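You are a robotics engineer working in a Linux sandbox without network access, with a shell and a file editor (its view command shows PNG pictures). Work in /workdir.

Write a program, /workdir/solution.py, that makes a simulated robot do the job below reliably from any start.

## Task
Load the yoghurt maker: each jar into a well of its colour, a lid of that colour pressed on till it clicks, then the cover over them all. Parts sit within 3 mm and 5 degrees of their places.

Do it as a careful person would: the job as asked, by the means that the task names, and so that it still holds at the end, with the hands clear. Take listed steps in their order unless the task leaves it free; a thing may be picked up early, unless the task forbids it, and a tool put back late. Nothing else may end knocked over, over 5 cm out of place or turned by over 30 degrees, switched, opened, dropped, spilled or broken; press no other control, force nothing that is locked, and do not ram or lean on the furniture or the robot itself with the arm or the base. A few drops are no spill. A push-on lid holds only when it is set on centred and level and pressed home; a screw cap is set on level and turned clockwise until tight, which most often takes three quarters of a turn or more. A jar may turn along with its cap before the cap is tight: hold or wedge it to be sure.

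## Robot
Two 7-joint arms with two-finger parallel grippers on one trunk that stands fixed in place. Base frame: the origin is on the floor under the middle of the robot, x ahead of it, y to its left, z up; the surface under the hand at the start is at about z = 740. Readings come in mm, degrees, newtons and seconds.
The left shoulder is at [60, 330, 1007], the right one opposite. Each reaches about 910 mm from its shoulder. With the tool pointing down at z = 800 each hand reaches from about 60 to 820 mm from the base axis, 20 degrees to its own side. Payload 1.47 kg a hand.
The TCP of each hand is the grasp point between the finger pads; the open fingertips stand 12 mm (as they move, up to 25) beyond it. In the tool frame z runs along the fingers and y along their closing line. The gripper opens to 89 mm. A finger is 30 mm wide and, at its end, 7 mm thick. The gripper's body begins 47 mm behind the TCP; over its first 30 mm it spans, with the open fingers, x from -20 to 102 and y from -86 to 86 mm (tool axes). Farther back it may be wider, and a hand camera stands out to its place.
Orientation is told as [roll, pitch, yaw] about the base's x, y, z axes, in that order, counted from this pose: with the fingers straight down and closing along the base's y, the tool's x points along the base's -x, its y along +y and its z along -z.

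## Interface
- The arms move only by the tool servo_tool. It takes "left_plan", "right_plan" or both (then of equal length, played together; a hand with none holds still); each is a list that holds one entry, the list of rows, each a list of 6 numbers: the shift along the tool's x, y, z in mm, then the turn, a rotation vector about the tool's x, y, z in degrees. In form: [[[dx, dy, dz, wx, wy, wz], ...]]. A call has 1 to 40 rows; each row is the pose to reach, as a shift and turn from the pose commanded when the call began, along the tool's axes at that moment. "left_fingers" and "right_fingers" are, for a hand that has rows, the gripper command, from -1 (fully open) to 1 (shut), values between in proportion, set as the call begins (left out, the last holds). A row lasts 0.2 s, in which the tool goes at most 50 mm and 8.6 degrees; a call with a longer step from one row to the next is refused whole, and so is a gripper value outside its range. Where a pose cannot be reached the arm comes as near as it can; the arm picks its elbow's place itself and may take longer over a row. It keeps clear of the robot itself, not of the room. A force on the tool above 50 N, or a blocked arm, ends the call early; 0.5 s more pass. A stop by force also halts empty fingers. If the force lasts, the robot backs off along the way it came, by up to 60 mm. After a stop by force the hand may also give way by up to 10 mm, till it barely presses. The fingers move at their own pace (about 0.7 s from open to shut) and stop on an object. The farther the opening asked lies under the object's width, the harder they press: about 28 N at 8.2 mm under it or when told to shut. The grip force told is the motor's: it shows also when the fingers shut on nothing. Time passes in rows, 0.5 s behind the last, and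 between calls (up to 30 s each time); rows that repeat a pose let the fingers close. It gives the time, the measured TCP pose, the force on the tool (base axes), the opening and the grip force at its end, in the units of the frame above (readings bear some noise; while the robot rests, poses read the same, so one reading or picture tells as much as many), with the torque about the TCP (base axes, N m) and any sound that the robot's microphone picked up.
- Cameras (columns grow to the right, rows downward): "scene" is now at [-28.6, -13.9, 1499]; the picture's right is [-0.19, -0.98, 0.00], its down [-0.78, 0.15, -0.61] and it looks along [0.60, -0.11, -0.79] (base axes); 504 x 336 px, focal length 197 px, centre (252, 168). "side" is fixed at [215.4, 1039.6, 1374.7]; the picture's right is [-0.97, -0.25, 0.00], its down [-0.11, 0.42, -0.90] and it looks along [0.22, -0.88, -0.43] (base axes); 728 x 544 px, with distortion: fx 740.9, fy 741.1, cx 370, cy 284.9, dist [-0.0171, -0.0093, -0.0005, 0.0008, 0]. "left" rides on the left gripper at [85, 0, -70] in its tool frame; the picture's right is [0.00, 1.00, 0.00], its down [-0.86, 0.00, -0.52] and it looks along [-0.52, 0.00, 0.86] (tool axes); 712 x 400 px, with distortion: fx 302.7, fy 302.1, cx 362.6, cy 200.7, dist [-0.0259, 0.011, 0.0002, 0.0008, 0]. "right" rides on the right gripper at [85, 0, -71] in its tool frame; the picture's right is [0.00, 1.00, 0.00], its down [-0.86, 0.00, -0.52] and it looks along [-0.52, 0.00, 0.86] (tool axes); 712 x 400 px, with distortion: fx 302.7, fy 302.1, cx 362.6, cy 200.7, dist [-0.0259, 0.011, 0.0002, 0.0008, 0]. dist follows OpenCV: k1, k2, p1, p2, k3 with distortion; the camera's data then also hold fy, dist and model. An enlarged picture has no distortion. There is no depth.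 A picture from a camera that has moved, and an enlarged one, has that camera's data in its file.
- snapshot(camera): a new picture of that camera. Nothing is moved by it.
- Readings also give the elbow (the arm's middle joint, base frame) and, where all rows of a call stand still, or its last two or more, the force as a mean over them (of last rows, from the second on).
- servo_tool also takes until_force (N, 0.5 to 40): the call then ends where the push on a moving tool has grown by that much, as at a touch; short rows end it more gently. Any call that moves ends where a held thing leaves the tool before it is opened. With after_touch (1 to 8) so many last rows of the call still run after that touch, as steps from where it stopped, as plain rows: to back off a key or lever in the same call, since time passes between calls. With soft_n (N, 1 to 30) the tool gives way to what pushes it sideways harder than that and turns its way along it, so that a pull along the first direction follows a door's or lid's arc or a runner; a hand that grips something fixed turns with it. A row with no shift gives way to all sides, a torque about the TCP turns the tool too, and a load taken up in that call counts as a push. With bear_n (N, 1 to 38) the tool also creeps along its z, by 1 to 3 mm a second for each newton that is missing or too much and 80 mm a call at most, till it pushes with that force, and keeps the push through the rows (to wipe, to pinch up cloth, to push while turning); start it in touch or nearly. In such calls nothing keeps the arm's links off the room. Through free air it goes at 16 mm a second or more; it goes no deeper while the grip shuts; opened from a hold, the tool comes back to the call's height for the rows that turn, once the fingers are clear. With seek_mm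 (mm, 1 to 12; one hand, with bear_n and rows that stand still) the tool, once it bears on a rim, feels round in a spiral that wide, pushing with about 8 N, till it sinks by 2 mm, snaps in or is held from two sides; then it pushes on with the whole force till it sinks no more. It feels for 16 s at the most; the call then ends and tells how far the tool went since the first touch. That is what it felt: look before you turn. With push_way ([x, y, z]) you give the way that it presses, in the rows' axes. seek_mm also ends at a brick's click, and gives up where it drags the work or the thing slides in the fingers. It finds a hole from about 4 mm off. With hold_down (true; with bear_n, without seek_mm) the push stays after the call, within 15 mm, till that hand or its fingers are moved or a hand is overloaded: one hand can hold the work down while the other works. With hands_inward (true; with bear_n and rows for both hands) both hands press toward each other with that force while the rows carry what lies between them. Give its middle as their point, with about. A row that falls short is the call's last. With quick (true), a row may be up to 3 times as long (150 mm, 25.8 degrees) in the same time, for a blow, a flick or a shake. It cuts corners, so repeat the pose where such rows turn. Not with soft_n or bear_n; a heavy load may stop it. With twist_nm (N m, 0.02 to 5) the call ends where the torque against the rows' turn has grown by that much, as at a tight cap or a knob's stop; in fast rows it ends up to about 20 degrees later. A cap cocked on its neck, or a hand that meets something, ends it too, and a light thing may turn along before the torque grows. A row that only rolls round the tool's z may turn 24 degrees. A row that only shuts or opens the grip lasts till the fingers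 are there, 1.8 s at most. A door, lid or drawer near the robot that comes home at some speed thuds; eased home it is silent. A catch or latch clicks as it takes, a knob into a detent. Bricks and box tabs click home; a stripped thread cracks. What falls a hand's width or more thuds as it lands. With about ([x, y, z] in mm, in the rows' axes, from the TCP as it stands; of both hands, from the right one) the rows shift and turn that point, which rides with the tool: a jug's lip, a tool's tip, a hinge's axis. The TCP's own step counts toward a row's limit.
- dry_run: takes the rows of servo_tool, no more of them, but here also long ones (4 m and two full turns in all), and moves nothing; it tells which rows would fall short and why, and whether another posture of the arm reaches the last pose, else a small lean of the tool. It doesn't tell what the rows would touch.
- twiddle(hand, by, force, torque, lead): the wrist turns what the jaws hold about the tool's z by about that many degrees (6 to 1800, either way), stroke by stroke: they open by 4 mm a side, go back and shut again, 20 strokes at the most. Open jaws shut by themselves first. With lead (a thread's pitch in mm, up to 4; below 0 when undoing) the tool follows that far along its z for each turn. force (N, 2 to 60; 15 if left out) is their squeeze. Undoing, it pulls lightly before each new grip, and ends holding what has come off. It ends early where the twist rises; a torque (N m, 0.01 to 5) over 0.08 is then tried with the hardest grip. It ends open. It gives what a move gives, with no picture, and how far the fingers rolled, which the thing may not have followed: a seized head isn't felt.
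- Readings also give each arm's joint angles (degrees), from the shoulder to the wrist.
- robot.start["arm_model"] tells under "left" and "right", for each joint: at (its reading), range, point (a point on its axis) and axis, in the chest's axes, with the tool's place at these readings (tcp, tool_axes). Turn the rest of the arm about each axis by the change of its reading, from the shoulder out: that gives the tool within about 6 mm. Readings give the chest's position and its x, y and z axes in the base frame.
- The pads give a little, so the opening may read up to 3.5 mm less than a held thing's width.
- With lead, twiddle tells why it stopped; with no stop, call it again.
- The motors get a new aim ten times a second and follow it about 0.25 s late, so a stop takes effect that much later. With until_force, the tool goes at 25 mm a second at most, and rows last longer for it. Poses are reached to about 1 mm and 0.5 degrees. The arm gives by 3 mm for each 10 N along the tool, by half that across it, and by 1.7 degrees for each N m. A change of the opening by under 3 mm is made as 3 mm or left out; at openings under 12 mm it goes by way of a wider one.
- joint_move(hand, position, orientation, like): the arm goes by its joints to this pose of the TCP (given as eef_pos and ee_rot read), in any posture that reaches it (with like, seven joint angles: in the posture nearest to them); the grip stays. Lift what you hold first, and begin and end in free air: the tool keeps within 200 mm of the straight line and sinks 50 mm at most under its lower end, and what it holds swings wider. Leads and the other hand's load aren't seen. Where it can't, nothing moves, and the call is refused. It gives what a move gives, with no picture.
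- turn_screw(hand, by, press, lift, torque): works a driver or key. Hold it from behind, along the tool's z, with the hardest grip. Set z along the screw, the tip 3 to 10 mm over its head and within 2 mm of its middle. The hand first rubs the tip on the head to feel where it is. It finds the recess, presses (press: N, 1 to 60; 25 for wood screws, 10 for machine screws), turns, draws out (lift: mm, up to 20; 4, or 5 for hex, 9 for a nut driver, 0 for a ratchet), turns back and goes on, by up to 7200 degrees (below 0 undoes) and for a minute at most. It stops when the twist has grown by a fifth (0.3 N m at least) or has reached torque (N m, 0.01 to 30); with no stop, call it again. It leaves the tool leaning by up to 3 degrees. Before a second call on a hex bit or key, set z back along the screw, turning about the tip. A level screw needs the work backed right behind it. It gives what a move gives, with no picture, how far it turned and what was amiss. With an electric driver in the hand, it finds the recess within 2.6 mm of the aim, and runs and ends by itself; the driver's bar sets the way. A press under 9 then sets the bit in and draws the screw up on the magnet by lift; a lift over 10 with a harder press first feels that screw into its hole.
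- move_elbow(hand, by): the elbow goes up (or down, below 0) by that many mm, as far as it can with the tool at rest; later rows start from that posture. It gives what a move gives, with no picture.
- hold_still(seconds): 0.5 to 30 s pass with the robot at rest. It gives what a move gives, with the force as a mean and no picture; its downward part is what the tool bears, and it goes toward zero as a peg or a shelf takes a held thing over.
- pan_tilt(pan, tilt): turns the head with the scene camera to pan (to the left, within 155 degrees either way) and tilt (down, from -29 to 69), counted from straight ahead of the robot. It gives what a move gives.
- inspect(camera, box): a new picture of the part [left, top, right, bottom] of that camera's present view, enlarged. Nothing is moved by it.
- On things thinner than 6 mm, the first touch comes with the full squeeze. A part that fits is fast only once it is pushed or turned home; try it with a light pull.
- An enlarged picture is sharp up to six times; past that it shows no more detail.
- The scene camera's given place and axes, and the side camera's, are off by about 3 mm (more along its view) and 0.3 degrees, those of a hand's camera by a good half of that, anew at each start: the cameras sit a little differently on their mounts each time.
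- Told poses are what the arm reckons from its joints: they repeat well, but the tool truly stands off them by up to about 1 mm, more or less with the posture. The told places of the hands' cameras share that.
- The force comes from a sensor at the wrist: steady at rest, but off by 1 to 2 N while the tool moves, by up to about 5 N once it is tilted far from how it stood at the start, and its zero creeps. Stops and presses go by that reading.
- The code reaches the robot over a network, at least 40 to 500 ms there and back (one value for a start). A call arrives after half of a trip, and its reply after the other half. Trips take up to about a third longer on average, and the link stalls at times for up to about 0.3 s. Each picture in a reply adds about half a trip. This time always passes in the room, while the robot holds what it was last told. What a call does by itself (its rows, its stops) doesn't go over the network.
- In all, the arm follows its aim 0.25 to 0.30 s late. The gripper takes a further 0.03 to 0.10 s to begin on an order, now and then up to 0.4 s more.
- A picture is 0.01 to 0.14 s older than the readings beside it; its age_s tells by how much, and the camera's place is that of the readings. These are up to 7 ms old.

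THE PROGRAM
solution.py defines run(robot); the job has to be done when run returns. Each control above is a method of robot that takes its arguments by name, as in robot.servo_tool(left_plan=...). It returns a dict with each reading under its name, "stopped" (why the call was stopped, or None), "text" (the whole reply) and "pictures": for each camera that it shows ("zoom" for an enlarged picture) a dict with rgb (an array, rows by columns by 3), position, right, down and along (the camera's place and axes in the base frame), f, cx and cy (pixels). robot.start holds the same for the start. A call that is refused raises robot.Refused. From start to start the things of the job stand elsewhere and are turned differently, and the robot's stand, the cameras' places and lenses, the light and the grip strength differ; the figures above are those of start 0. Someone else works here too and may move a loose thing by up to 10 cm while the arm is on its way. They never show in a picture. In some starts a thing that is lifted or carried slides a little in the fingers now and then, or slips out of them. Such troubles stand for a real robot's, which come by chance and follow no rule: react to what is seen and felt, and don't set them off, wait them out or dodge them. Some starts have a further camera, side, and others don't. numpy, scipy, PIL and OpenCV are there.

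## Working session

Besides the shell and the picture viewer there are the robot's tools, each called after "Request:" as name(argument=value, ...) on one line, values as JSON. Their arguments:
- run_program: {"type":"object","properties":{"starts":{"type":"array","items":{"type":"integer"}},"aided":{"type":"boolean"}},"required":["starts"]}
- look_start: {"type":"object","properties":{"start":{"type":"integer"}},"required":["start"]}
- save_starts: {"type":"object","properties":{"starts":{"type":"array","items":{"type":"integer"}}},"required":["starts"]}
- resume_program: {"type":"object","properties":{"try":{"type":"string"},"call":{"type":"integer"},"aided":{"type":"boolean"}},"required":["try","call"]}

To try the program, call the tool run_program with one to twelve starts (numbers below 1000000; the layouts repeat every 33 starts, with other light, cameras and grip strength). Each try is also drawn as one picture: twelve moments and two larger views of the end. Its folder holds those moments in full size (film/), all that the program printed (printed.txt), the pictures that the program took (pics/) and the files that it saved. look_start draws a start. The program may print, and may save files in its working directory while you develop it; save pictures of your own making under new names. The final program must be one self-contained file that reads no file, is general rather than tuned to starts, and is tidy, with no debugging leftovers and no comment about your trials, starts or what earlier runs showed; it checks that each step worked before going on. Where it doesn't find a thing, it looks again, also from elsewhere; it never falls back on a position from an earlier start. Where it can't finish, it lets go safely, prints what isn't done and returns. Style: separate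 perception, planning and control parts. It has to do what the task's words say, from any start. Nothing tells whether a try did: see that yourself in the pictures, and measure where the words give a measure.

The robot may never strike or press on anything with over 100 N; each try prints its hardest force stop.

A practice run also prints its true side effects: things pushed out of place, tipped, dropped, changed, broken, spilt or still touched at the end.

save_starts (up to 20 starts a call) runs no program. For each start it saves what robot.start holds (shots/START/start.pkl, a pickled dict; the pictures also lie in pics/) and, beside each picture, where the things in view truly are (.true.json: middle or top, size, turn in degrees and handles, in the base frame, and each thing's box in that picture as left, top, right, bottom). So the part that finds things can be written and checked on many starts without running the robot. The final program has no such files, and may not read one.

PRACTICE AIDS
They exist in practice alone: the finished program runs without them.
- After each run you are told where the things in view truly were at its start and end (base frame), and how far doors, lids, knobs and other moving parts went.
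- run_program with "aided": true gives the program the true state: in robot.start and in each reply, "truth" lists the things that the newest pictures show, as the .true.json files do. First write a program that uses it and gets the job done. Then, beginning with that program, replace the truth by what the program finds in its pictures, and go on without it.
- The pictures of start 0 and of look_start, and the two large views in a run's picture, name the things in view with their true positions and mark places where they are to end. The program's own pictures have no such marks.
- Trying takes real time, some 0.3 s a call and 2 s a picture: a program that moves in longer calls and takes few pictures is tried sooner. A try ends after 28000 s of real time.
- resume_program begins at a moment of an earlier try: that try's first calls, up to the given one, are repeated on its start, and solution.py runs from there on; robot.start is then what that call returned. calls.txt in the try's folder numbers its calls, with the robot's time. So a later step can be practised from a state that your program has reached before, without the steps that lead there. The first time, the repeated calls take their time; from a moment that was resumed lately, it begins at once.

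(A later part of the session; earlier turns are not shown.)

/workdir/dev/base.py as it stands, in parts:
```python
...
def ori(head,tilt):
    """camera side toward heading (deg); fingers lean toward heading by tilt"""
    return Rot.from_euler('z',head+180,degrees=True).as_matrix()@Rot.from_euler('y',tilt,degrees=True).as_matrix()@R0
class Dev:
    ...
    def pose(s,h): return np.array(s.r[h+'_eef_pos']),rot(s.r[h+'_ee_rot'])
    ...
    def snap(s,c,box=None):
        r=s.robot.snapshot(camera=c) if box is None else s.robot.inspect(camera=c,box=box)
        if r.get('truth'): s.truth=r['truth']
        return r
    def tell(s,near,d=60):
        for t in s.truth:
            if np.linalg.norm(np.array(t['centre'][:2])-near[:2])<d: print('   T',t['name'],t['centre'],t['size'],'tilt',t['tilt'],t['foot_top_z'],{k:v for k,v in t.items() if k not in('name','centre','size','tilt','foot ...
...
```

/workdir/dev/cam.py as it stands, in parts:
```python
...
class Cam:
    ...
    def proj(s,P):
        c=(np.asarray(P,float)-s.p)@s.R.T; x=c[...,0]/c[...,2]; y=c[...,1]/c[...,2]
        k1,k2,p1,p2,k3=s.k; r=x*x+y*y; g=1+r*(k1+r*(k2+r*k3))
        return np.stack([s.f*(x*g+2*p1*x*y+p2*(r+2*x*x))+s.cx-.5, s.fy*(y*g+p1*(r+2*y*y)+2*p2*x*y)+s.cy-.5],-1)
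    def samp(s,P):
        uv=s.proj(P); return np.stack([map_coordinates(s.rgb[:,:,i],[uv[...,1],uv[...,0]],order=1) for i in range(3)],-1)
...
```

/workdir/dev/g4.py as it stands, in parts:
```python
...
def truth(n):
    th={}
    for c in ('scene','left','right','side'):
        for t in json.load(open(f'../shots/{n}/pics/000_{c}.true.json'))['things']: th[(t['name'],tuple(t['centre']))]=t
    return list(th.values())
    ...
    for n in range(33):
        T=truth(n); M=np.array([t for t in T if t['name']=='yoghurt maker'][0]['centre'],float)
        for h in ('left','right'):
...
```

View /workdir/dev/t.jpg

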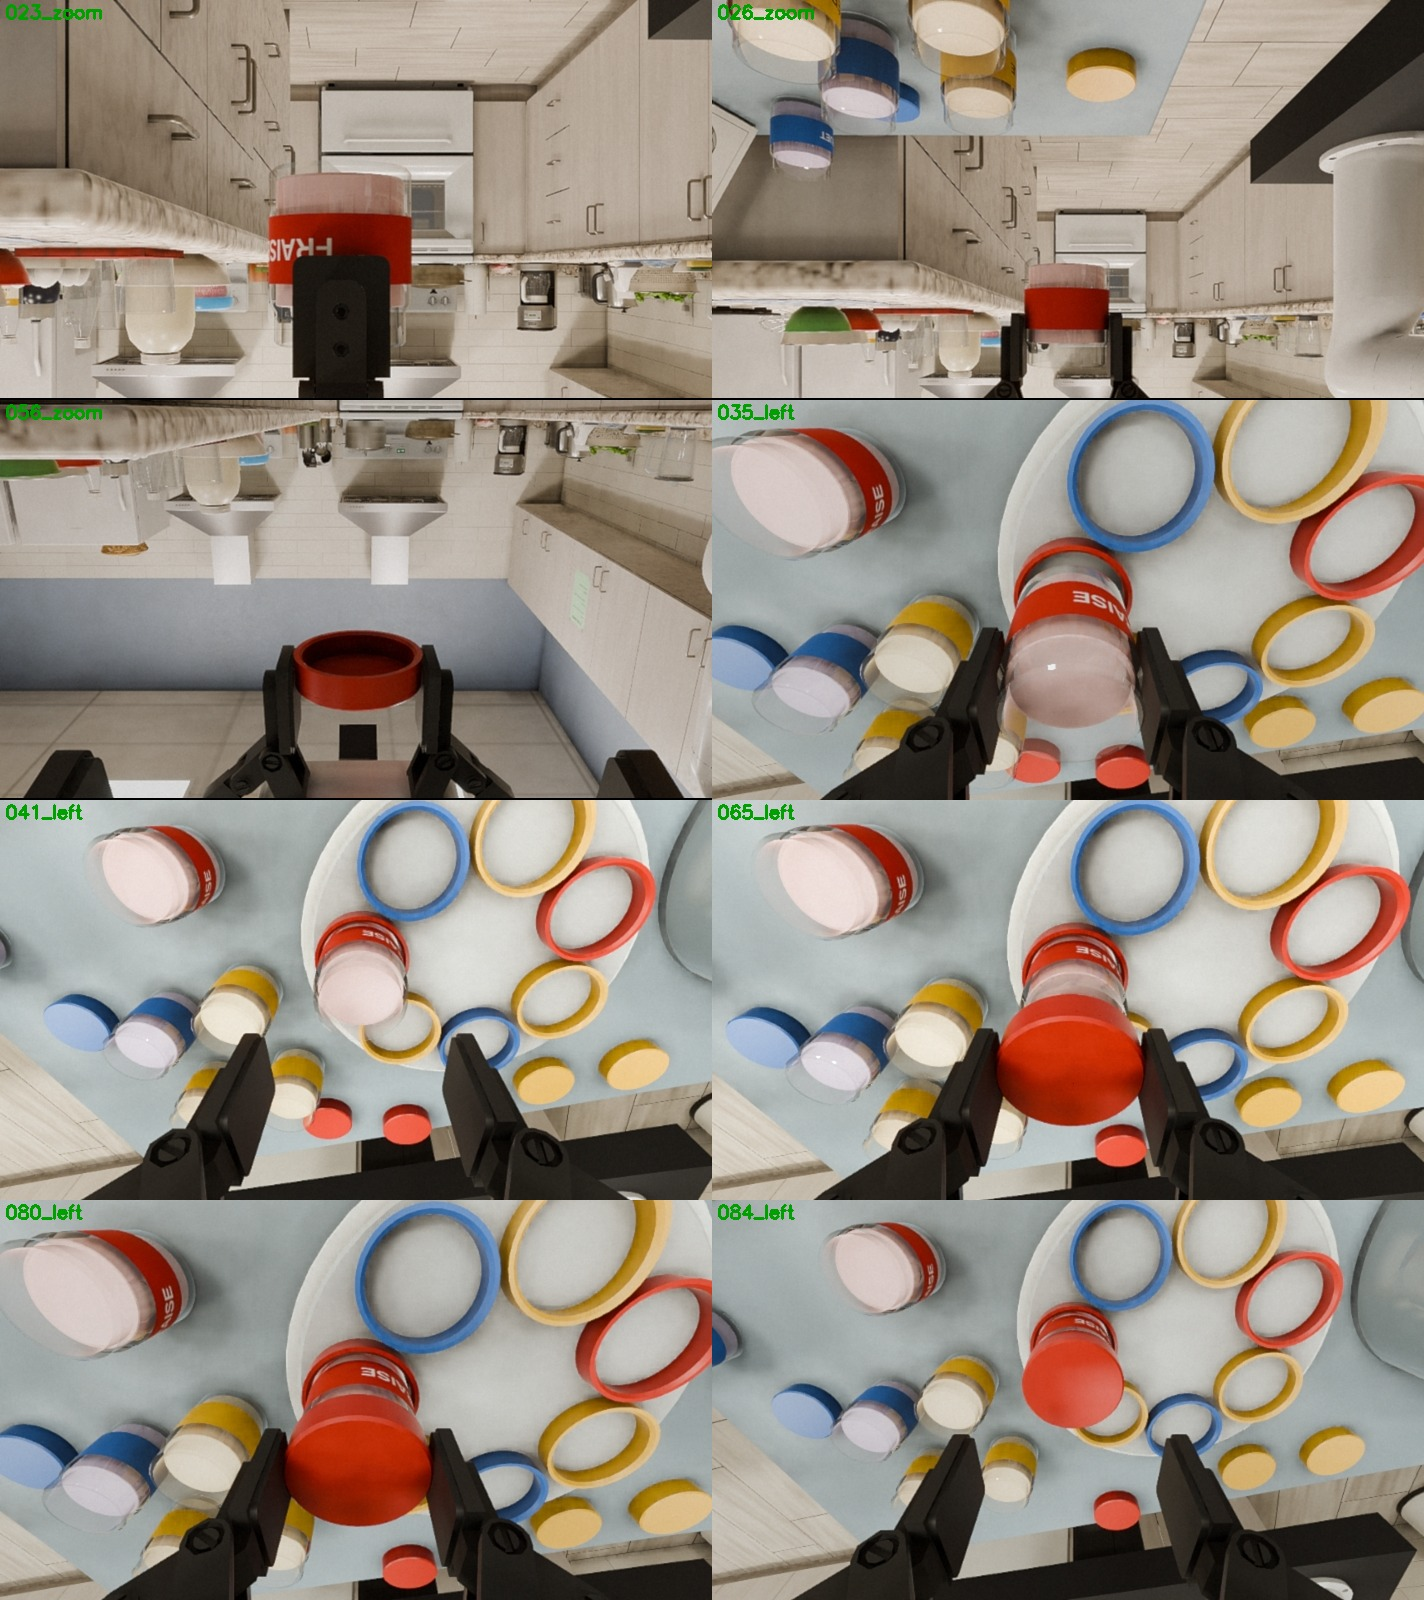

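View /workdir/dev/t2.jpg

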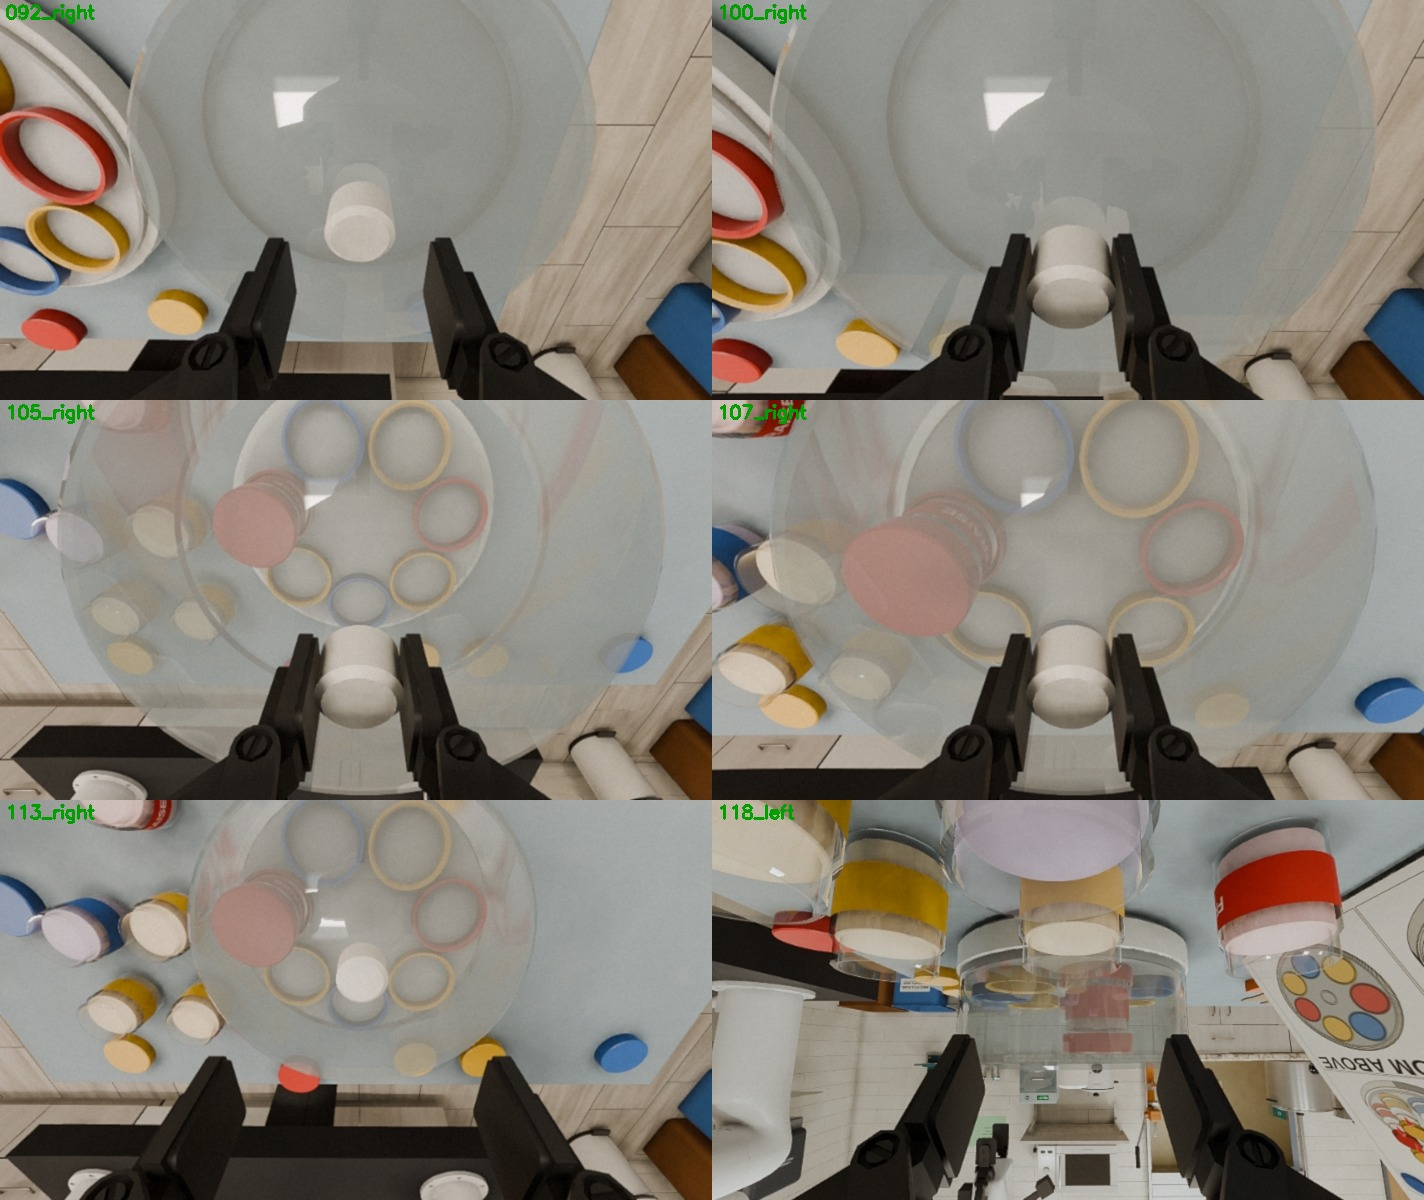

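```bash
cd /workdir/dev; cat > g6.py <<'E'
from cam import *
np.set_printoptions(precision=1,suppress=True,linewidth=170)
D='../runs/006_start0/pics/'
def plane(c,o,ex,ez,xr,zr,sc=6):
    X,Z=np.meshgrid(np.arange(*xr,1/sc),np.arange(*zr,1/sc)[::-1])
    im=c.samp(np.array(o,float)+X[...,None]*ex+Z[...,None]*ez); im=(255*(im/255)**.6).astype(np.uint8)[:,:,::-1].copy()
    for x in range(xr[0],xr[1],10): u=int((x-xr[0])*sc); cv2.line(im,(u,0),(u,8),(0,255,0)); cv2.line(im,(u,0),(u,9999),(0,200,0),1) if x%20==0 else 0; cv2.putText(im,str(x),(u+2,20),0,.4,(255,0,0))
    for z in range(zr[0],zr[1],10): v=int((zr[1]-z)*sc); cv2.line(im,(0,v),(9999,v),(0,200,0),1); cv2.putText(im,str(z),(2,v-2),0,.4,(255,0,0))
    return im
ex=np.array([1,0,0]);ez=np.array([0,0,1])
a=plane(Cam(D+'023_zoom'),[429,60-26,905],ex,ez,(-40,40),(-10,90))
b=plane(Cam(D+'056_zoom'),[428.5,59.4-10,1000],ex,ez,(-80,80),(-40,60))
cv2.imwrite('t.jpg',np.hstack([a,b]))
# card and counter corners by triangulation
def tri(obs):
    def f(P): return np.concatenate([c.proj(P)-u for c,u in obs])
    r=least_squares(f,[750,100,800]); return r.x,np.abs(r.fun).max()
A=Cam('../runs/005_start0/pics/008_right');B=Cam('../runs/005_start0/pics/014_left');S=Cam('../shots/0/pics/000_side')
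print('card foot right',tri([(A,(332,80)),(B,(567,72)),(S,(243,293))]))
print('card foot left',tri([(A,(53,95)),(B,(261,84))]))
print('counter corner',tri([(B,(155,185)),(S,(210,342))]))
E
python3 g6.py; python3 - <<'E'
import cv2,numpy as np
ims=[]
for n in (5,13,20,25,27,31):
    im=cv2.imread(f'/workdir/shots/{n}/pics/000_left.png'); cv2.putText(im,str(n),(10,30),0,1,(0,0,255),2); ims.append(cv2.resize(im,None,fx=.8,fy=.8))
cv2.imwrite(f'/workdir/dev/t2.jpg',np.vstack([np.hstack(ims[i:i+3]) for i in range(0,len(ims),3)]))
E
```

```text
card foot right (array([ 773.1, -158.1,  744.4]), np.float64(1.7198883383942984))
card foot left (array([754.3, 258.7, 742. ]), np.float64(0.6119339576128624))
counter corner (array([609.9, 293.4, 903.5]), np.float64(3.3853259469824195))
```

View /workdir/dev/t.jpg

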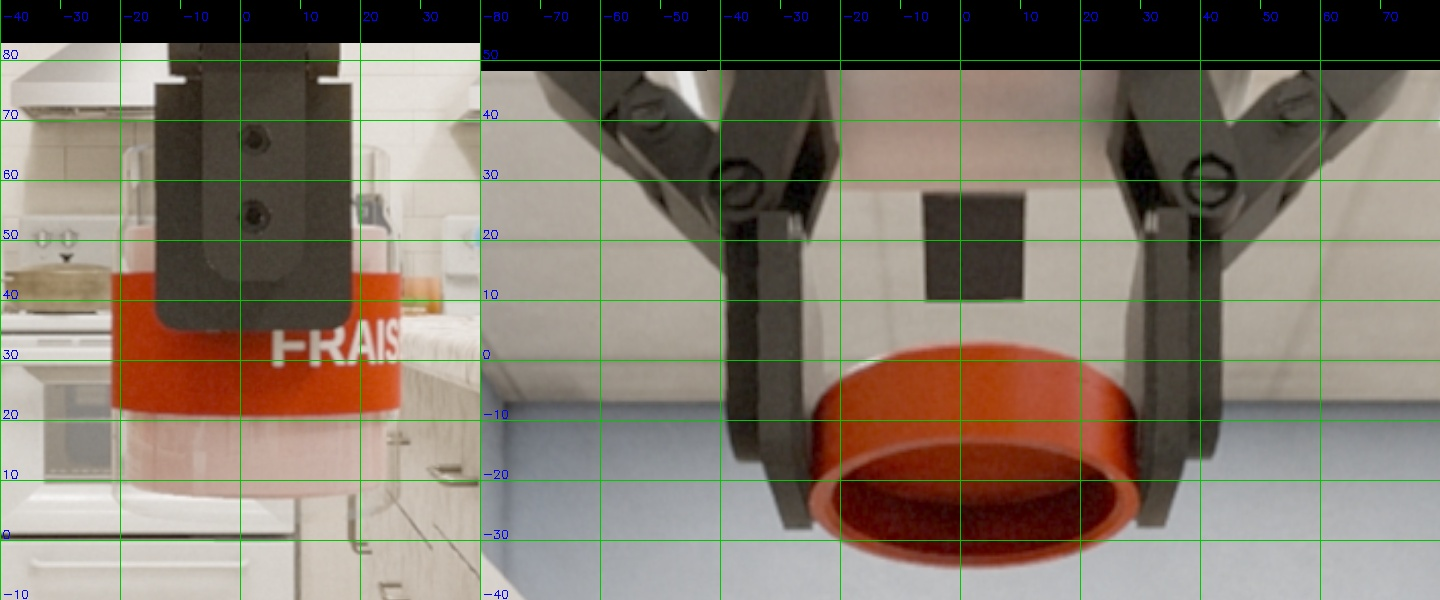

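View /workdir/dev/t2.jpg

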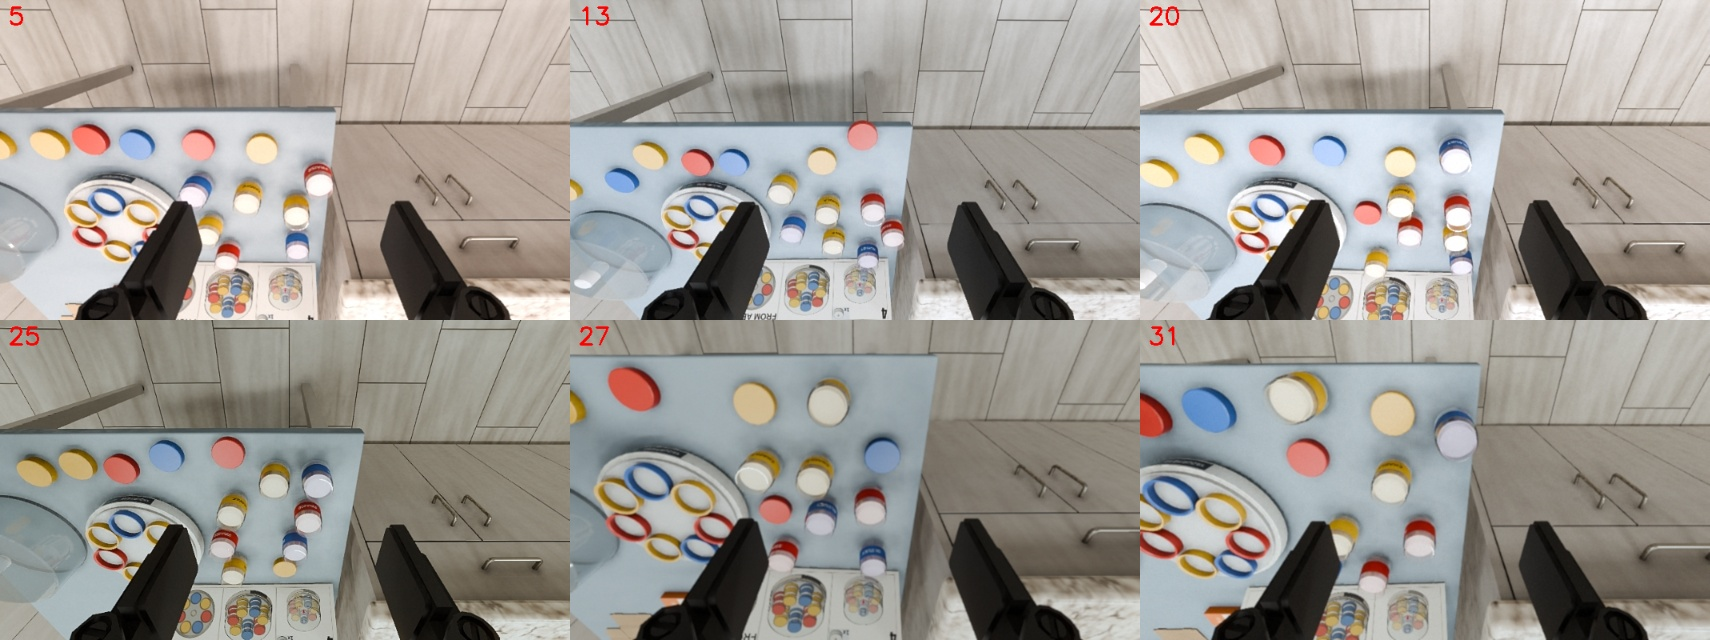

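```bash
cd /workdir/dev; cat > g7.py <<'E'
from cam import *
from g4 import truth
import pickle
out={}
for n in range(33):
    T=truth(n); M=np.array([t for t in T if t['name']=='yoghurt maker'][0]['centre'],float)
    c=Cam(f'../shots/{n}/pics/000_left')
    def edge(P,axis):
        v=c.samp(P); ch=np.log(v[...,2]+8)-np.log(v[...,0]+8); g=np.median(ch,axis=0); d=np.gradient(gaussian_filter(g,2)); return d
    ys=np.arange(M[1]+330,M[1]+500,1.); xs=np.arange(M[0]-200,M[0]-30,4.)
    X,Y=np.meshgrid(xs,ys,indexing='ij'); d=edge(np.stack([X,Y,0*X+740],-1),1); ye=ys[d.argmin()]
    c2=Cam(f'../shots/{n}/pics/000_scene')
    xs=np.arange(M[0]-300,M[0]-200,1.); ys=np.arange(ye-500,ye-20,4.)
    Y,X=np.meshgrid(ys,xs,indexing='ij'); d=edge(np.stack([X,Y,0*X+740],-1),0); xe=xs[d.argmax()]
    out[n]=(xe,ye)
    near=sorted([(int(t['centre'][0]-xe),int(ye-t['centre'][1]),t['name'][-3:],int(np.hypot(t['centre'][0]-60,t['centre'][1]-330))) for t in T if ye-t['centre'][1]<95 and t['centre'][0]-xe>150],key=lambda a:a[1])
    print(n,(int(xe),int(ye)),'maker',M[:2]-[xe,ye],near)
pickle.dump(out,open('table.pkl','wb'))
E
python3 g7.py
```

```text
0 (337, 287) maker [ 243. -439.] [(345, 67, 'jar', 631)]
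1 (385, 339) maker [ 245. -429.] [(260, 67, 'jar', 587)]
2 (387, 240) maker [ 252. -429.] [(330, 59, 'jar', 673), (252, 75, 'jar', 602)]
3 (344, 190) maker [ 229. -432.] [(312, 67, 'jar', 630)]
4 (343, 339) maker [ 237. -429.] [(208, 70, 'jar', 494)]
5 (483, 240) maker [ 247. -430.] [(306, 64, 'jar', 745), (201, 68, 'jar', 643)]
6 (434, 337) maker [ 246. -427.] [(258, 71, 'jar', 635)]
7 (431, 236) maker [ 254. -444.] [(338, 41, 'jar', 721)]
8 (385, 238) maker [ 245. -428.] [(180, 43, 'jar', 522), (350, 77, 'jar', 695)]
9 (438, 288) maker [ 242. -428.] [(245, 69, 'jar', 632), (358, 77, 'jar', 745)]
10 (387, 239) maker [ 233. -427.] [(156, 71, 'jar', 509), (283, 75, 'jar', 632)]
11 (392, 191) maker [ 238. -431.] [(254, 52, 'jar', 616), (171, 73, 'jar', 545)]
12 (436, 291) maker [ 244. -431.] [(260, 37, 'jar', 640), (180, 60, 'jar', 564)]
13 (479, 339) maker [ 251. -429.] [(263, 24, 'jar', 682), (182, 71, 'jar', 604), (341, 79, 'jar', 763)]
14 (385, 338) maker [ 242. -440.] [(245, 54, 'lid', 571), (357, 55, 'jar', 683)]
15 (439, 239) maker [ 239. -441.] []
16 (388, 386) maker [ 241. -456.] [(234, 70, 'jar', 562)]
17 (347, 210) maker [ 300. -466.] [(295, 85, 'jar', 617), (383, 87, 'jar', 701), (213, 94, 'jar', 543)]
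18 (384, 337) maker [ 246. -427.] [(263, 34, 'jar', 587)]
19 (350, 338) maker [ 231. -418.] [(350, 51, 'jar', 641)]
20 (482, 291) maker [ 255. -430.] [(348, 57, 'jar', 775), (269, 74, 'jar', 700), (195, 74, 'jar', 627)]
21 (484, 290) maker [ 246. -430.] [(214, 34, 'jar', 642), (311, 58, 'jar', 741)]
22 (280, 240) maker [ 300. -430.] [(401, 53, 'jar', 637), (219, 60, 'jar', 463)]
23 (437, 239) maker [ 254. -444.] [(256, 75, 'jar', 654)]
24 (436, 287) maker [ 244. -427.] [(173, 40, 'jar', 555), (336, 47, 'jar', 717)]
25 (431, 388) maker [ 251. -435.] [(166, 92, 'jar', 538)]
26 (384, 240) maker [ 246. -430.] [(341, 75, 'jar', 685), (238, 76, 'jar', 586)]
27 (386, 390) maker [ 247. -425.] [(358, 79, 'jar', 684), (226, 87, 'jar', 552)]
28 (343, 238) maker [ 244. -437.] [(331, 60, 'jar', 632), (213, 66, 'jar', 520)]
29 (389, 291) maker [ 241. -431.] [(345, 84, 'jar', 685)]
30 (478, 339) maker [ 252. -429.] [(230, 72, 'jar', 651), (341, 81, 'jar', 762)]
31 (390, 189) maker [ 240. -429.] [(256, 79, 'jar', 625)]
32 (433, 239) maker [ 247. -429.] [(339, 32, 'jar', 722)]
```

```bash
cd /workdir; grep -n -E "4[23]\.[0-9] s|79\.[0-9] s|12[57]\.[0-9] s" runs/006_start0/calls.txt; python3 - <<'E'
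s=open('dev/base.py').read()
s+='''    def init_cmd(s,h): s.cmd=s.pose(h)
    def go(s,h,p,R=None,f=None,step=40,hold=0,tag='',quiet=False,**kw):
        p0,Ra=s.cmd; Rb=Ra if R is None else R
        d=Ra.T@(np.array(p,float)-p0); w=Rot.from_matrix(Ra.T@Rb).as_rotvec(degrees=True)
        n=min(40-hold,int(max(np.linalg.norm(d)/step,np.linalg.norm(w)/7))+1)
        rows=[list(np.r_[d,w]*(i+1)/n) for i in range(n)]
        rows+=rows[-1:]*hold
        kw[h+'_plan']=[rows]
        if f is not None: kw[h+'_fingers']=f
        s.r=r=s.robot.servo_tool(**kw)
        s.cmd=s.pose(h) if r['stopped'] or 'bear_n' in kw else (np.array(p,float),Rb)
        extra=[l[:230] if 'changed by' not in l else 'STOP' for l in r['text'].split('\\n') if not l.startswith(('left_','right_','chest','time_s','head')) and 'joints allow' not in l]
        if not quiet: print(tag,r['time_s'],r[h+'_eef_pos'],'err',(s.pose(h)[0]-p).round(1),'F',r[h+'_force'],'M',r[h+'_moment'],extra)
'''
open('dev/base.py','w').write(s)
E
cat dev/base.py - > solution.py <<'E'
def run(robot):
    D=Dev(robot); h='left'; D.init_cmd(h); R=ori(-15,0)
    a=np.radians(177.6+5*360/7); w=np.array([580+76*np.cos(a),-152+76*np.sin(a)])
    for off in ([1.5,0],[-2.5,0],[0,2.5],[0,-3.5],[3.5,0],[5,0]):
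        D.go(h,[*(w+off),850],R,tag=f'JAR {off}')
        D.go(h,[*(w+off),826],R,step=1.5,until_force=5)
        D.go(h,[*(w+off),850],R,quiet=True); D.snap(h); D.tell(w,10)
    D.go(h,[*(w+off),826],R,step=1.5,until_force=5)
    D.go(h,D.cmd[0],None,bear_n=8,seek_mm=6,hold=5,tag='seek'); D.snap(h); D.tell(w,10); D.tell(np.array([580,-152]),10)
    D.go(h,D.cmd[0],None,f=-.55,hold=4)
    D.go(h,[*w,900],R); D.snap(h); D.tell(w,10)
    D.go(h,[402,16,900],ori(0,0),f=-.7,quiet=True)
    D.go(h,[402,16,790],quiet=True); D.go(h,[402,16,763.5],step=10)
    D.go(h,D.cmd[0],None,f=1,hold=4)
    D.go(h,[402,16,900],quiet=True); D.go(h,[*w,900],R,quiet=True)
    for off in ([0,0],[1,0],[-1,0],[0,1],[0,-1],[2,0],[-2,0],[0,2],[0,-2],[3,0],[0,3]):
        D.go(h,[*(w+off),872],R,tag=f'LID {off}')
        D.go(h,[*(w+off),852],R,step=1.5,until_force=4)
        D.go(h,[*(w+off),872],R,quiet=True); D.snap(h); D.tell(w,10)
    D.go(h,[*(w+off),852],R,step=1.5,until_force=4)
    D.go(h,D.cmd[0],None,bear_n=8,seek_mm=5,hold=5,tag='seek'); D.snap(h); D.tell(w,10)
    D.go(h,D.cmd[0],None,bear_n=25,hold=10,tag='bear'); D.snap(h); D.tell(w,10)
    D.go(h,D.cmd[0],None,hold=3,tag='rest')
    D.go(h,D.cmd[0],None,f=-.6,hold=4)
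    D.go(h,[*w,900],R); D.snap(h); D.tell(w,10)
E
```

```text
25:25 42.1 s servo_tool
26:26 42.9 s servo_tool
27:27 43.8 s servo_tool
28:28 43.8 s snapshot
51:51 79.4 s servo_tool
52:52 79.5 s snapshot
86:86 127.2 s servo_tool
87:87 127.3 s snapshot
```

Request:
resume_program(try="runs/006_start0", call=27, aided=true)

```text
start 0: the program ran to its end; ended at 161 s after 89 calls; force stops 0; side effects: none; picture: runs/007_start0/film.png
truly, at the start (base frame, mm): yoghurt maker middle [580.0, -152.0, 765.0], turned -92.0 degrees; blueberry yoghurt jar middle [576.0, 103.0, 772.0], turned -176.0 degrees; maple yoghurt jar middle [581.0, 24.0, 772.0], turned -68.0 degrees; strawberry yoghurt jar middle [429.0, 230.0, 772.0], turned 46.0 degrees; maple yoghurt jar middle [486.0, 18.0, 772.0], turned -95.0 degrees; blueberry yoghurt jar middle [682.0, 220.0, 772.0], turned -104.0 degrees; strawberry yoghurt jar middle [683.0, 25.0, 772.0], turned -53.0 degrees; maple yoghurt jar middle [492.0, 103.0, 772.0], turned -107.0 degrees; yoghurt maker cover middle [584.0, -417.0, 796.0], turned -85.0 degrees; blue jar lid middle [591.0, 191.0, 747.0], turned -133.0 degrees; yellow jar lid middle [400.0, -309.0, 747.0], turned 141.0 degrees; red jar lid middle [369.0, -70.0, 747.0], turned -16.0 degrees; yellow jar lid middle [403.0, 147.0, 747.0], turned -177.0 degrees; blue jar lid middle [407.0, -490.0, 747.0], turned 114.0 degrees; red jar lid middle [402.0, 16.0, 747.0], turned 5.0 degrees; yellow jar lid middle [401.0, -221.0, 747.0], turned 171.0 degrees
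truly, at the end (base frame, mm): yoghurt maker middle [578.0, -149.0, 765.0], turned -94.0 degrees; blueberry yoghurt jar middle [576.0, 103.0, 772.0], turned -176.0 degrees; maple yoghurt jar middle [581.0, 24.0, 772.0], turned -68.0 degrees; strawberry yoghurt jar middle [600.0, -78.0, 810.0], turned 32.0 degrees; maple yoghurt jar middle [486.0, 18.0, 772.0], turned -95.0 degrees; blueberry yoghurt jar middle [682.0, 220.0, 772.0], turned -104.0 degrees; strawberry yoghurt jar middle [683.0, 25.0, 772.0], turned -53.0 degrees; maple yoghurt jar middle [492.0, 103.0, 772.0], turned -107.0 degrees; yoghurt maker cover middle [584.0, -417.0, 796.0], turned -85.0 degrees; blue jar lid middle [591.0, 191.0, 747.0], turned -133.0 degrees; yellow jar lid middle [400.0, -309.0, 747.0], turned 141.0 degrees; red jar lid middle [369.0, -70.0, 747.0], turned -16.0 degrees; yellow jar lid middle [403.0, 147.0, 747.0], turned -177.0 degrees; blue jar lid middle [407.0, -490.0, 747.0], turned 114.0 degrees; red jar lid middle [630.0, 13.0, 769.0], turned -96.0 degrees; yellow jar lid middle [401.0, -221.0, 747.0], turned 171.0 degrees
] [52.0, 52.0, 64.0] tilt 22 [775.0, 859.0] {}
   T red jar lid [601.0, -75.0, 858.0] [56.0, 56.0, 15.0] tilt 7 [847.0, 869.0] {}
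LID [0, -2] 132.6 [600.1, -79.2, 871.7] err [ 0.1  1.5 -0.3] F [-0.2, -0.2, -0.1] M [0.03, 0.0, 0.0] []
 134.7 [600.5, -79.9, 866.2] err [ 0.5  0.8 14.2] F [-0.6, -0.3, 0.4] M [-0.01, -0.06, 0.01] ['STOP']
   T strawberry yoghurt jar [599.0, -79.0, 817.0] [52.0, 52.0, 64.0] tilt 22 [775.0, 859.0] {}
   T red jar lid [601.0, -80.0, 858.0] [56.0, 56.0, 15.0] tilt 7 [848.0, 869.0] {}
LID [3, 0] 136.4 [602.7, -78.2, 872.3] err [-0.3  0.5  0.3] F [0.0, -0.3, 0.1] M [0.04, 0.0, 0.01] []
 138.3 [602.6, -78.3, 867.0] err [-0.4  0.4 15. ] F [-0.1, -0.8, 0.5] M [0.03, -0.03, 0.01] ['STOP']
   T strawberry yoghurt jar [599.0, -79.0, 817.0] [52.0, 52.0, 64.0] tilt 22 [775.0, 859.0] {}
   T red jar lid [604.0, -79.0, 859.0] [56.0, 56.0, 15.0] tilt 7 [847.0, 870.0] {}
LID [0, 3] 140.0 [599.5, -75.8, 872.6] err [-0.5 -0.1  0.6] F [0.0, 0.1, -0.3] M [-0.02, 0.02, 0.0] []
 141.8 [600.2, -76.8, 869.2] err [ 0.2 -1.1 17.2] F [-0.3, -1.5, 1.1] M [-0.06, -0.11, 0.0] ['STOP']
   T strawberry yoghurt jar [599.0, -79.0, 817.0] [52.0, 52.0, 64.0] tilt 23 [775.0, 859.0] {}
   T red jar lid [601.0, -75.0, 858.0] [56.0, 56.0, 15.0] tilt 7 [847.0, 869.0] {}
 144.4 [600.6, -75.5, 870.7] err [ 0.6  0.2 18.7] F [0.4, -0.6, 0.6] M [-0.04, -0.02, 0.01] ['STOP']
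seek 153.2 [599.3, -68.7, 863.5] err [-1.3  6.8 -7.2] F [-0.6, 0.2, 0.8] M [0.0, 0.01, -0.01] ['the left tool went since the first touch: [-2.5, 7.1, -6.0]', 'stopped in row 6 (left hand): it sank and bears again, or is held from two sides; the commanded pose is now the measured one']
   T strawberry yoghurt jar [599.0, -78.0, 810.0] [52.0, 52.0, 64.0] tilt 0 [778.0, 842.0] {}
   T red jar lid [600.0, -69.0, 851.0] [56.0, 56.0, 15.0] tilt 2 [842.0, 860.0] {}
bear 156.1 [600.0, -71.9, 862.9] err [ 0.7 -3.2 -0.6] F [-6.1, 4.9, 24.3] M [-0.44, 0.51, -0.15] []
   T strawberry yoghurt jar [600.0, -80.0, 811.0] [52.0, 52.0, 64.0] tilt 3 [777.0, 845.0] {}
   T red jar lid [601.0, -73.0, 850.0] [56.0, 56.0, 15.0] tilt 2 [841.0, 859.0] {}
rest 157.6 [600.0, -72.0, 862.9] err [ 0.  -0.1  0. ] F [-6.2, 4.7, 24.5] M [-0.44, 0.47, -0.14] []
 160.2 [601.0, -72.1, 861.9] err [ 1.  -0.2 -1. ] F [0.0, 0.0, 0.2] M [-0.01, 0.02, 0.0] []
 161.1 [599.0, -76.8, 879.4] err [ -1.    1.9 -20.6] F [-0.2, -0.1, 0.1] M [0.0, -0.02, 0.0] []
   T strawberry yoghurt jar [600.0, -78.0, 810.0] [52.0, 52.0, 64.0] tilt 0 [778.0, 842.0] {}
```

```bash
cd /workdir/runs/007_start0; sed -E 's/, /,/g; s/\[5[26].0,5[26].0,[0-9.]+\]//; s/yoghurt //' printed.txt | cut -c1-250 | head -48
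```

```text
JAR [1.5,0] 44.5 [602.2,-78.3,850.2] err [0.7 0.4 0.2] F [0.2,0.3,-1.0] M [-0.05,0.02,0.0] []
 47.2 [601.2,-79.2,841.0] err [-0.3 -0.5 15. ] F [-1.0,0.1,-0.4] M [-0.03,0.0,0.0] ['STOP']
   T strawberry jar [603.0,-78.0,828.0]  tilt 0 [796.0,860.0] {}
JAR [-2.5,0] 49.0 [597.6,-78.1,849.8] err [ 0.1  0.6 -0.2] F [-0.2,-0.1,-1.7] M [0.02,-0.01,0.0] []
 52.9 [598.5,-78.4,832.2] err [1.  0.3 6.2] F [0.3,-1.0,0.7] M [-0.03,0.03,0.01] ['STOP']
   T strawberry jar [598.0,-78.0,827.0]  tilt 1 [795.0,860.0] {}
JAR [0,2.5] 54.8 [599.7,-75.4,850.2] err [-0.3  0.8  0.2] F [-0.2,0.2,-1.7] M [-0.03,-0.03,-0.01] []
 57.3 [599.1,-77.2,841.4] err [-0.9 -1.  15.4] F [-0.9,-2.1,-0.3] M [-0.09,-0.01,0.0] ['STOP']
   T strawberry jar [601.0,-75.0,828.0]  tilt 1 [795.0,860.0] {}
JAR [0,-3.5] 59.3 [601.1,-80.4,849.3] err [ 1.1  1.8 -0.7] F [0.0,0.4,-1.5] M [-0.07,0.01,0.01] []
 61.7 [600.6,-80.6,841.8] err [ 0.6  1.6 15.8] F [-0.7,0.2,0.1] M [0.04,0.04,0.0] ['STOP']
   T strawberry jar [601.0,-82.0,828.0]  tilt 1 [795.0,860.0] {}
JAR [3.5,0] 63.6 [603.5,-78.9,849.5] err [ 0.  -0.2 -0.5] F [0.1,-0.2,-1.5] M [0.03,0.01,0.0] []
 65.7 [602.7,-79.4,843.4] err [-0.8 -0.7 17.4] F [-1.2,0.0,0.1] M [0.03,0.15,0.0] ['STOP']
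   T strawberry jar [605.0,-78.0,828.0]  tilt 1 [795.0,860.0] {}
JAR [5,0] 67.4 [605.5,-78.3,849.7] err [ 0.5  0.4 -0.3] F [-0.1,0.0,-1.3] M [0.0,-0.01,0.0] []
 69.7 [606.3,-78.7,844.3] err [ 1.3 -0.  18.3] F [-0.2,0.0,0.4] M [-0.06,-0.06,0.0] ['STOP']
   T strawberry jar [605.0,-78.0,827.0]  tilt 1 [795.0,859.0] {}
 72.8 [605.2,-78.7,844.2] err [ 0.2 -0.  18.2] F [0.2,0.0,0.2] M [-0.05,-0.03,0.0] ['STOP']
seek 86.8 [611.3,-67.8,844.2] err [ 6.1 10.9  0. ] F [1.3,1.8,8.4] M [0.25,0.06,-0.04] ['the left tool went since the first touch: [6.1,10.9,0.1]']
   T maker [579.0,-149.0,765.0] [236.0,236.0,50.0] tilt 0 [740.0,790.0] {}
 89.8 [610.9,-67.7,844.1] err [-0.4  0.1 -0.1] F [-0.1,-0.6,0.2] M [0.04,0.0,0.01] []
 90.8 [597.2,-80.1,893.3] err [-2.8 -1.4 -6.7] F [-0.3,-0.2,0.1] M [0.02,-0.04,0.0] []
   T strawberry jar [600.0,-78.0,817.0]  tilt 24 [776.0,858.0] {}
 96.8 [399.8,15.3,757.7] err [-2.2 -0.7 -5.8] F [0.0,0.0,0.4] M [-0.01,0.01,0.0] []
 98.8 [400.8,16.0,761.8] err [-1.2  0.  -1.7] F [-1.1,2.8,9.1] M [0.35,0.01,0.02] []
LID [0,0] 103.2 [597.6,-79.7,867.2] err [-2.4 -1.  -4.8] F [-1.0,0.9,2.8] M [0.02,0.08,0.0] []
 104.5 [597.5,-79.7,866.0] err [-2.5 -1.  14. ] F [-0.1,0.2,0.9] M [-0.07,0.0,0.0] ['STOP']
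   T strawberry jar [599.0,-78.0,817.0]  tilt 24 [776.0,858.0] {}
   T red jar lid [601.0,-79.0,858.0]  tilt 3 [849.0,868.0] {}
LID [1,0] 106.2 [601.0,-78.8,872.1] err [ 0.  -0.1  0.1] F [-0.3,0.0,0.1] M [0.0,-0.04,0.0] []
 108.4 [600.8,-79.4,866.3] err [-0.2 -0.7 14.3] F [0.3,-0.4,0.2] M [-0.01,0.02,0.01] ['STOP']
   T strawberry jar [599.0,-78.0,817.0]  tilt 24 [775.0,858.0] {}
   T red jar lid [602.0,-78.0,858.0]  tilt 7 [848.0,869.0] {}
LID [-1,0] 110.1 [599.0,-78.5,872.1] err [0.  0.2 0.1] F [-0.3,0.3,-0.2] M [-0.04,-0.04,0.0] []
 112.3 [599.7,-78.9,867.2] err [ 0.7 -0.2 15.2] F [0.7,-1.4,1.3] M [0.01,0.07,0.01] ['STOP']
   T strawberry jar [599.0,-78.0,817.0]  tilt 24 [775.0,859.0] {}
   T red jar lid [600.0,-78.0,858.0]  tilt 7 [847.0,868.0] {}
LID [0,1] 114.0 [599.7,-77.0,872.1] err [-0.3  0.7  0.1] F [-0.3,0.0,0.1] M [0.0,-0.04,0.0] []
 115.8 [599.6,-77.8,868.2] err [-0.4 -0.1 16.2] F [0.0,-1.0,0.6] M [-0.03,-0.02,0.0] ['STOP']
   T strawberry jar [599.0,-78.0,817.0]  tilt 23 [775.0,859.0] {}
   T red jar lid [601.0,-76.0,858.0]  tilt 7 [847.0,869.0] {}
LID [0,-1] 118.0 [599.4,-78.9,871.5] err [-0.6  0.8 -0.5] F [-0.5,0.2,0.0] M [-0.04,-0.06,0.0] []
 120.1 [600.4,-79.5,866.4] err [ 0.4  0.2 14.4] F [0.1,-0.1,1.3] M [-0.04,0.0,0.01] ['STOP']
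   T strawberry jar [599.0,-78.0,817.0]  tilt 23 [775.0,859.0] {}
   T red jar lid [601.0,-80.0,858.0]  tilt 7 [847.0,868.0] {}
LID [2,0] 121.8 [601.3,-78.0,871.0] err [-0.7  0.7 -1. ] F [-0.1,-0.3,-0.1] M [0.03,0.0,0.0] []
 123.8 [601.8,-78.6,866.7] err [-0.2  0.1 14.7] F [0.0,0.1,0.2] M [-0.04,0.01,0.01] ['STOP']
```

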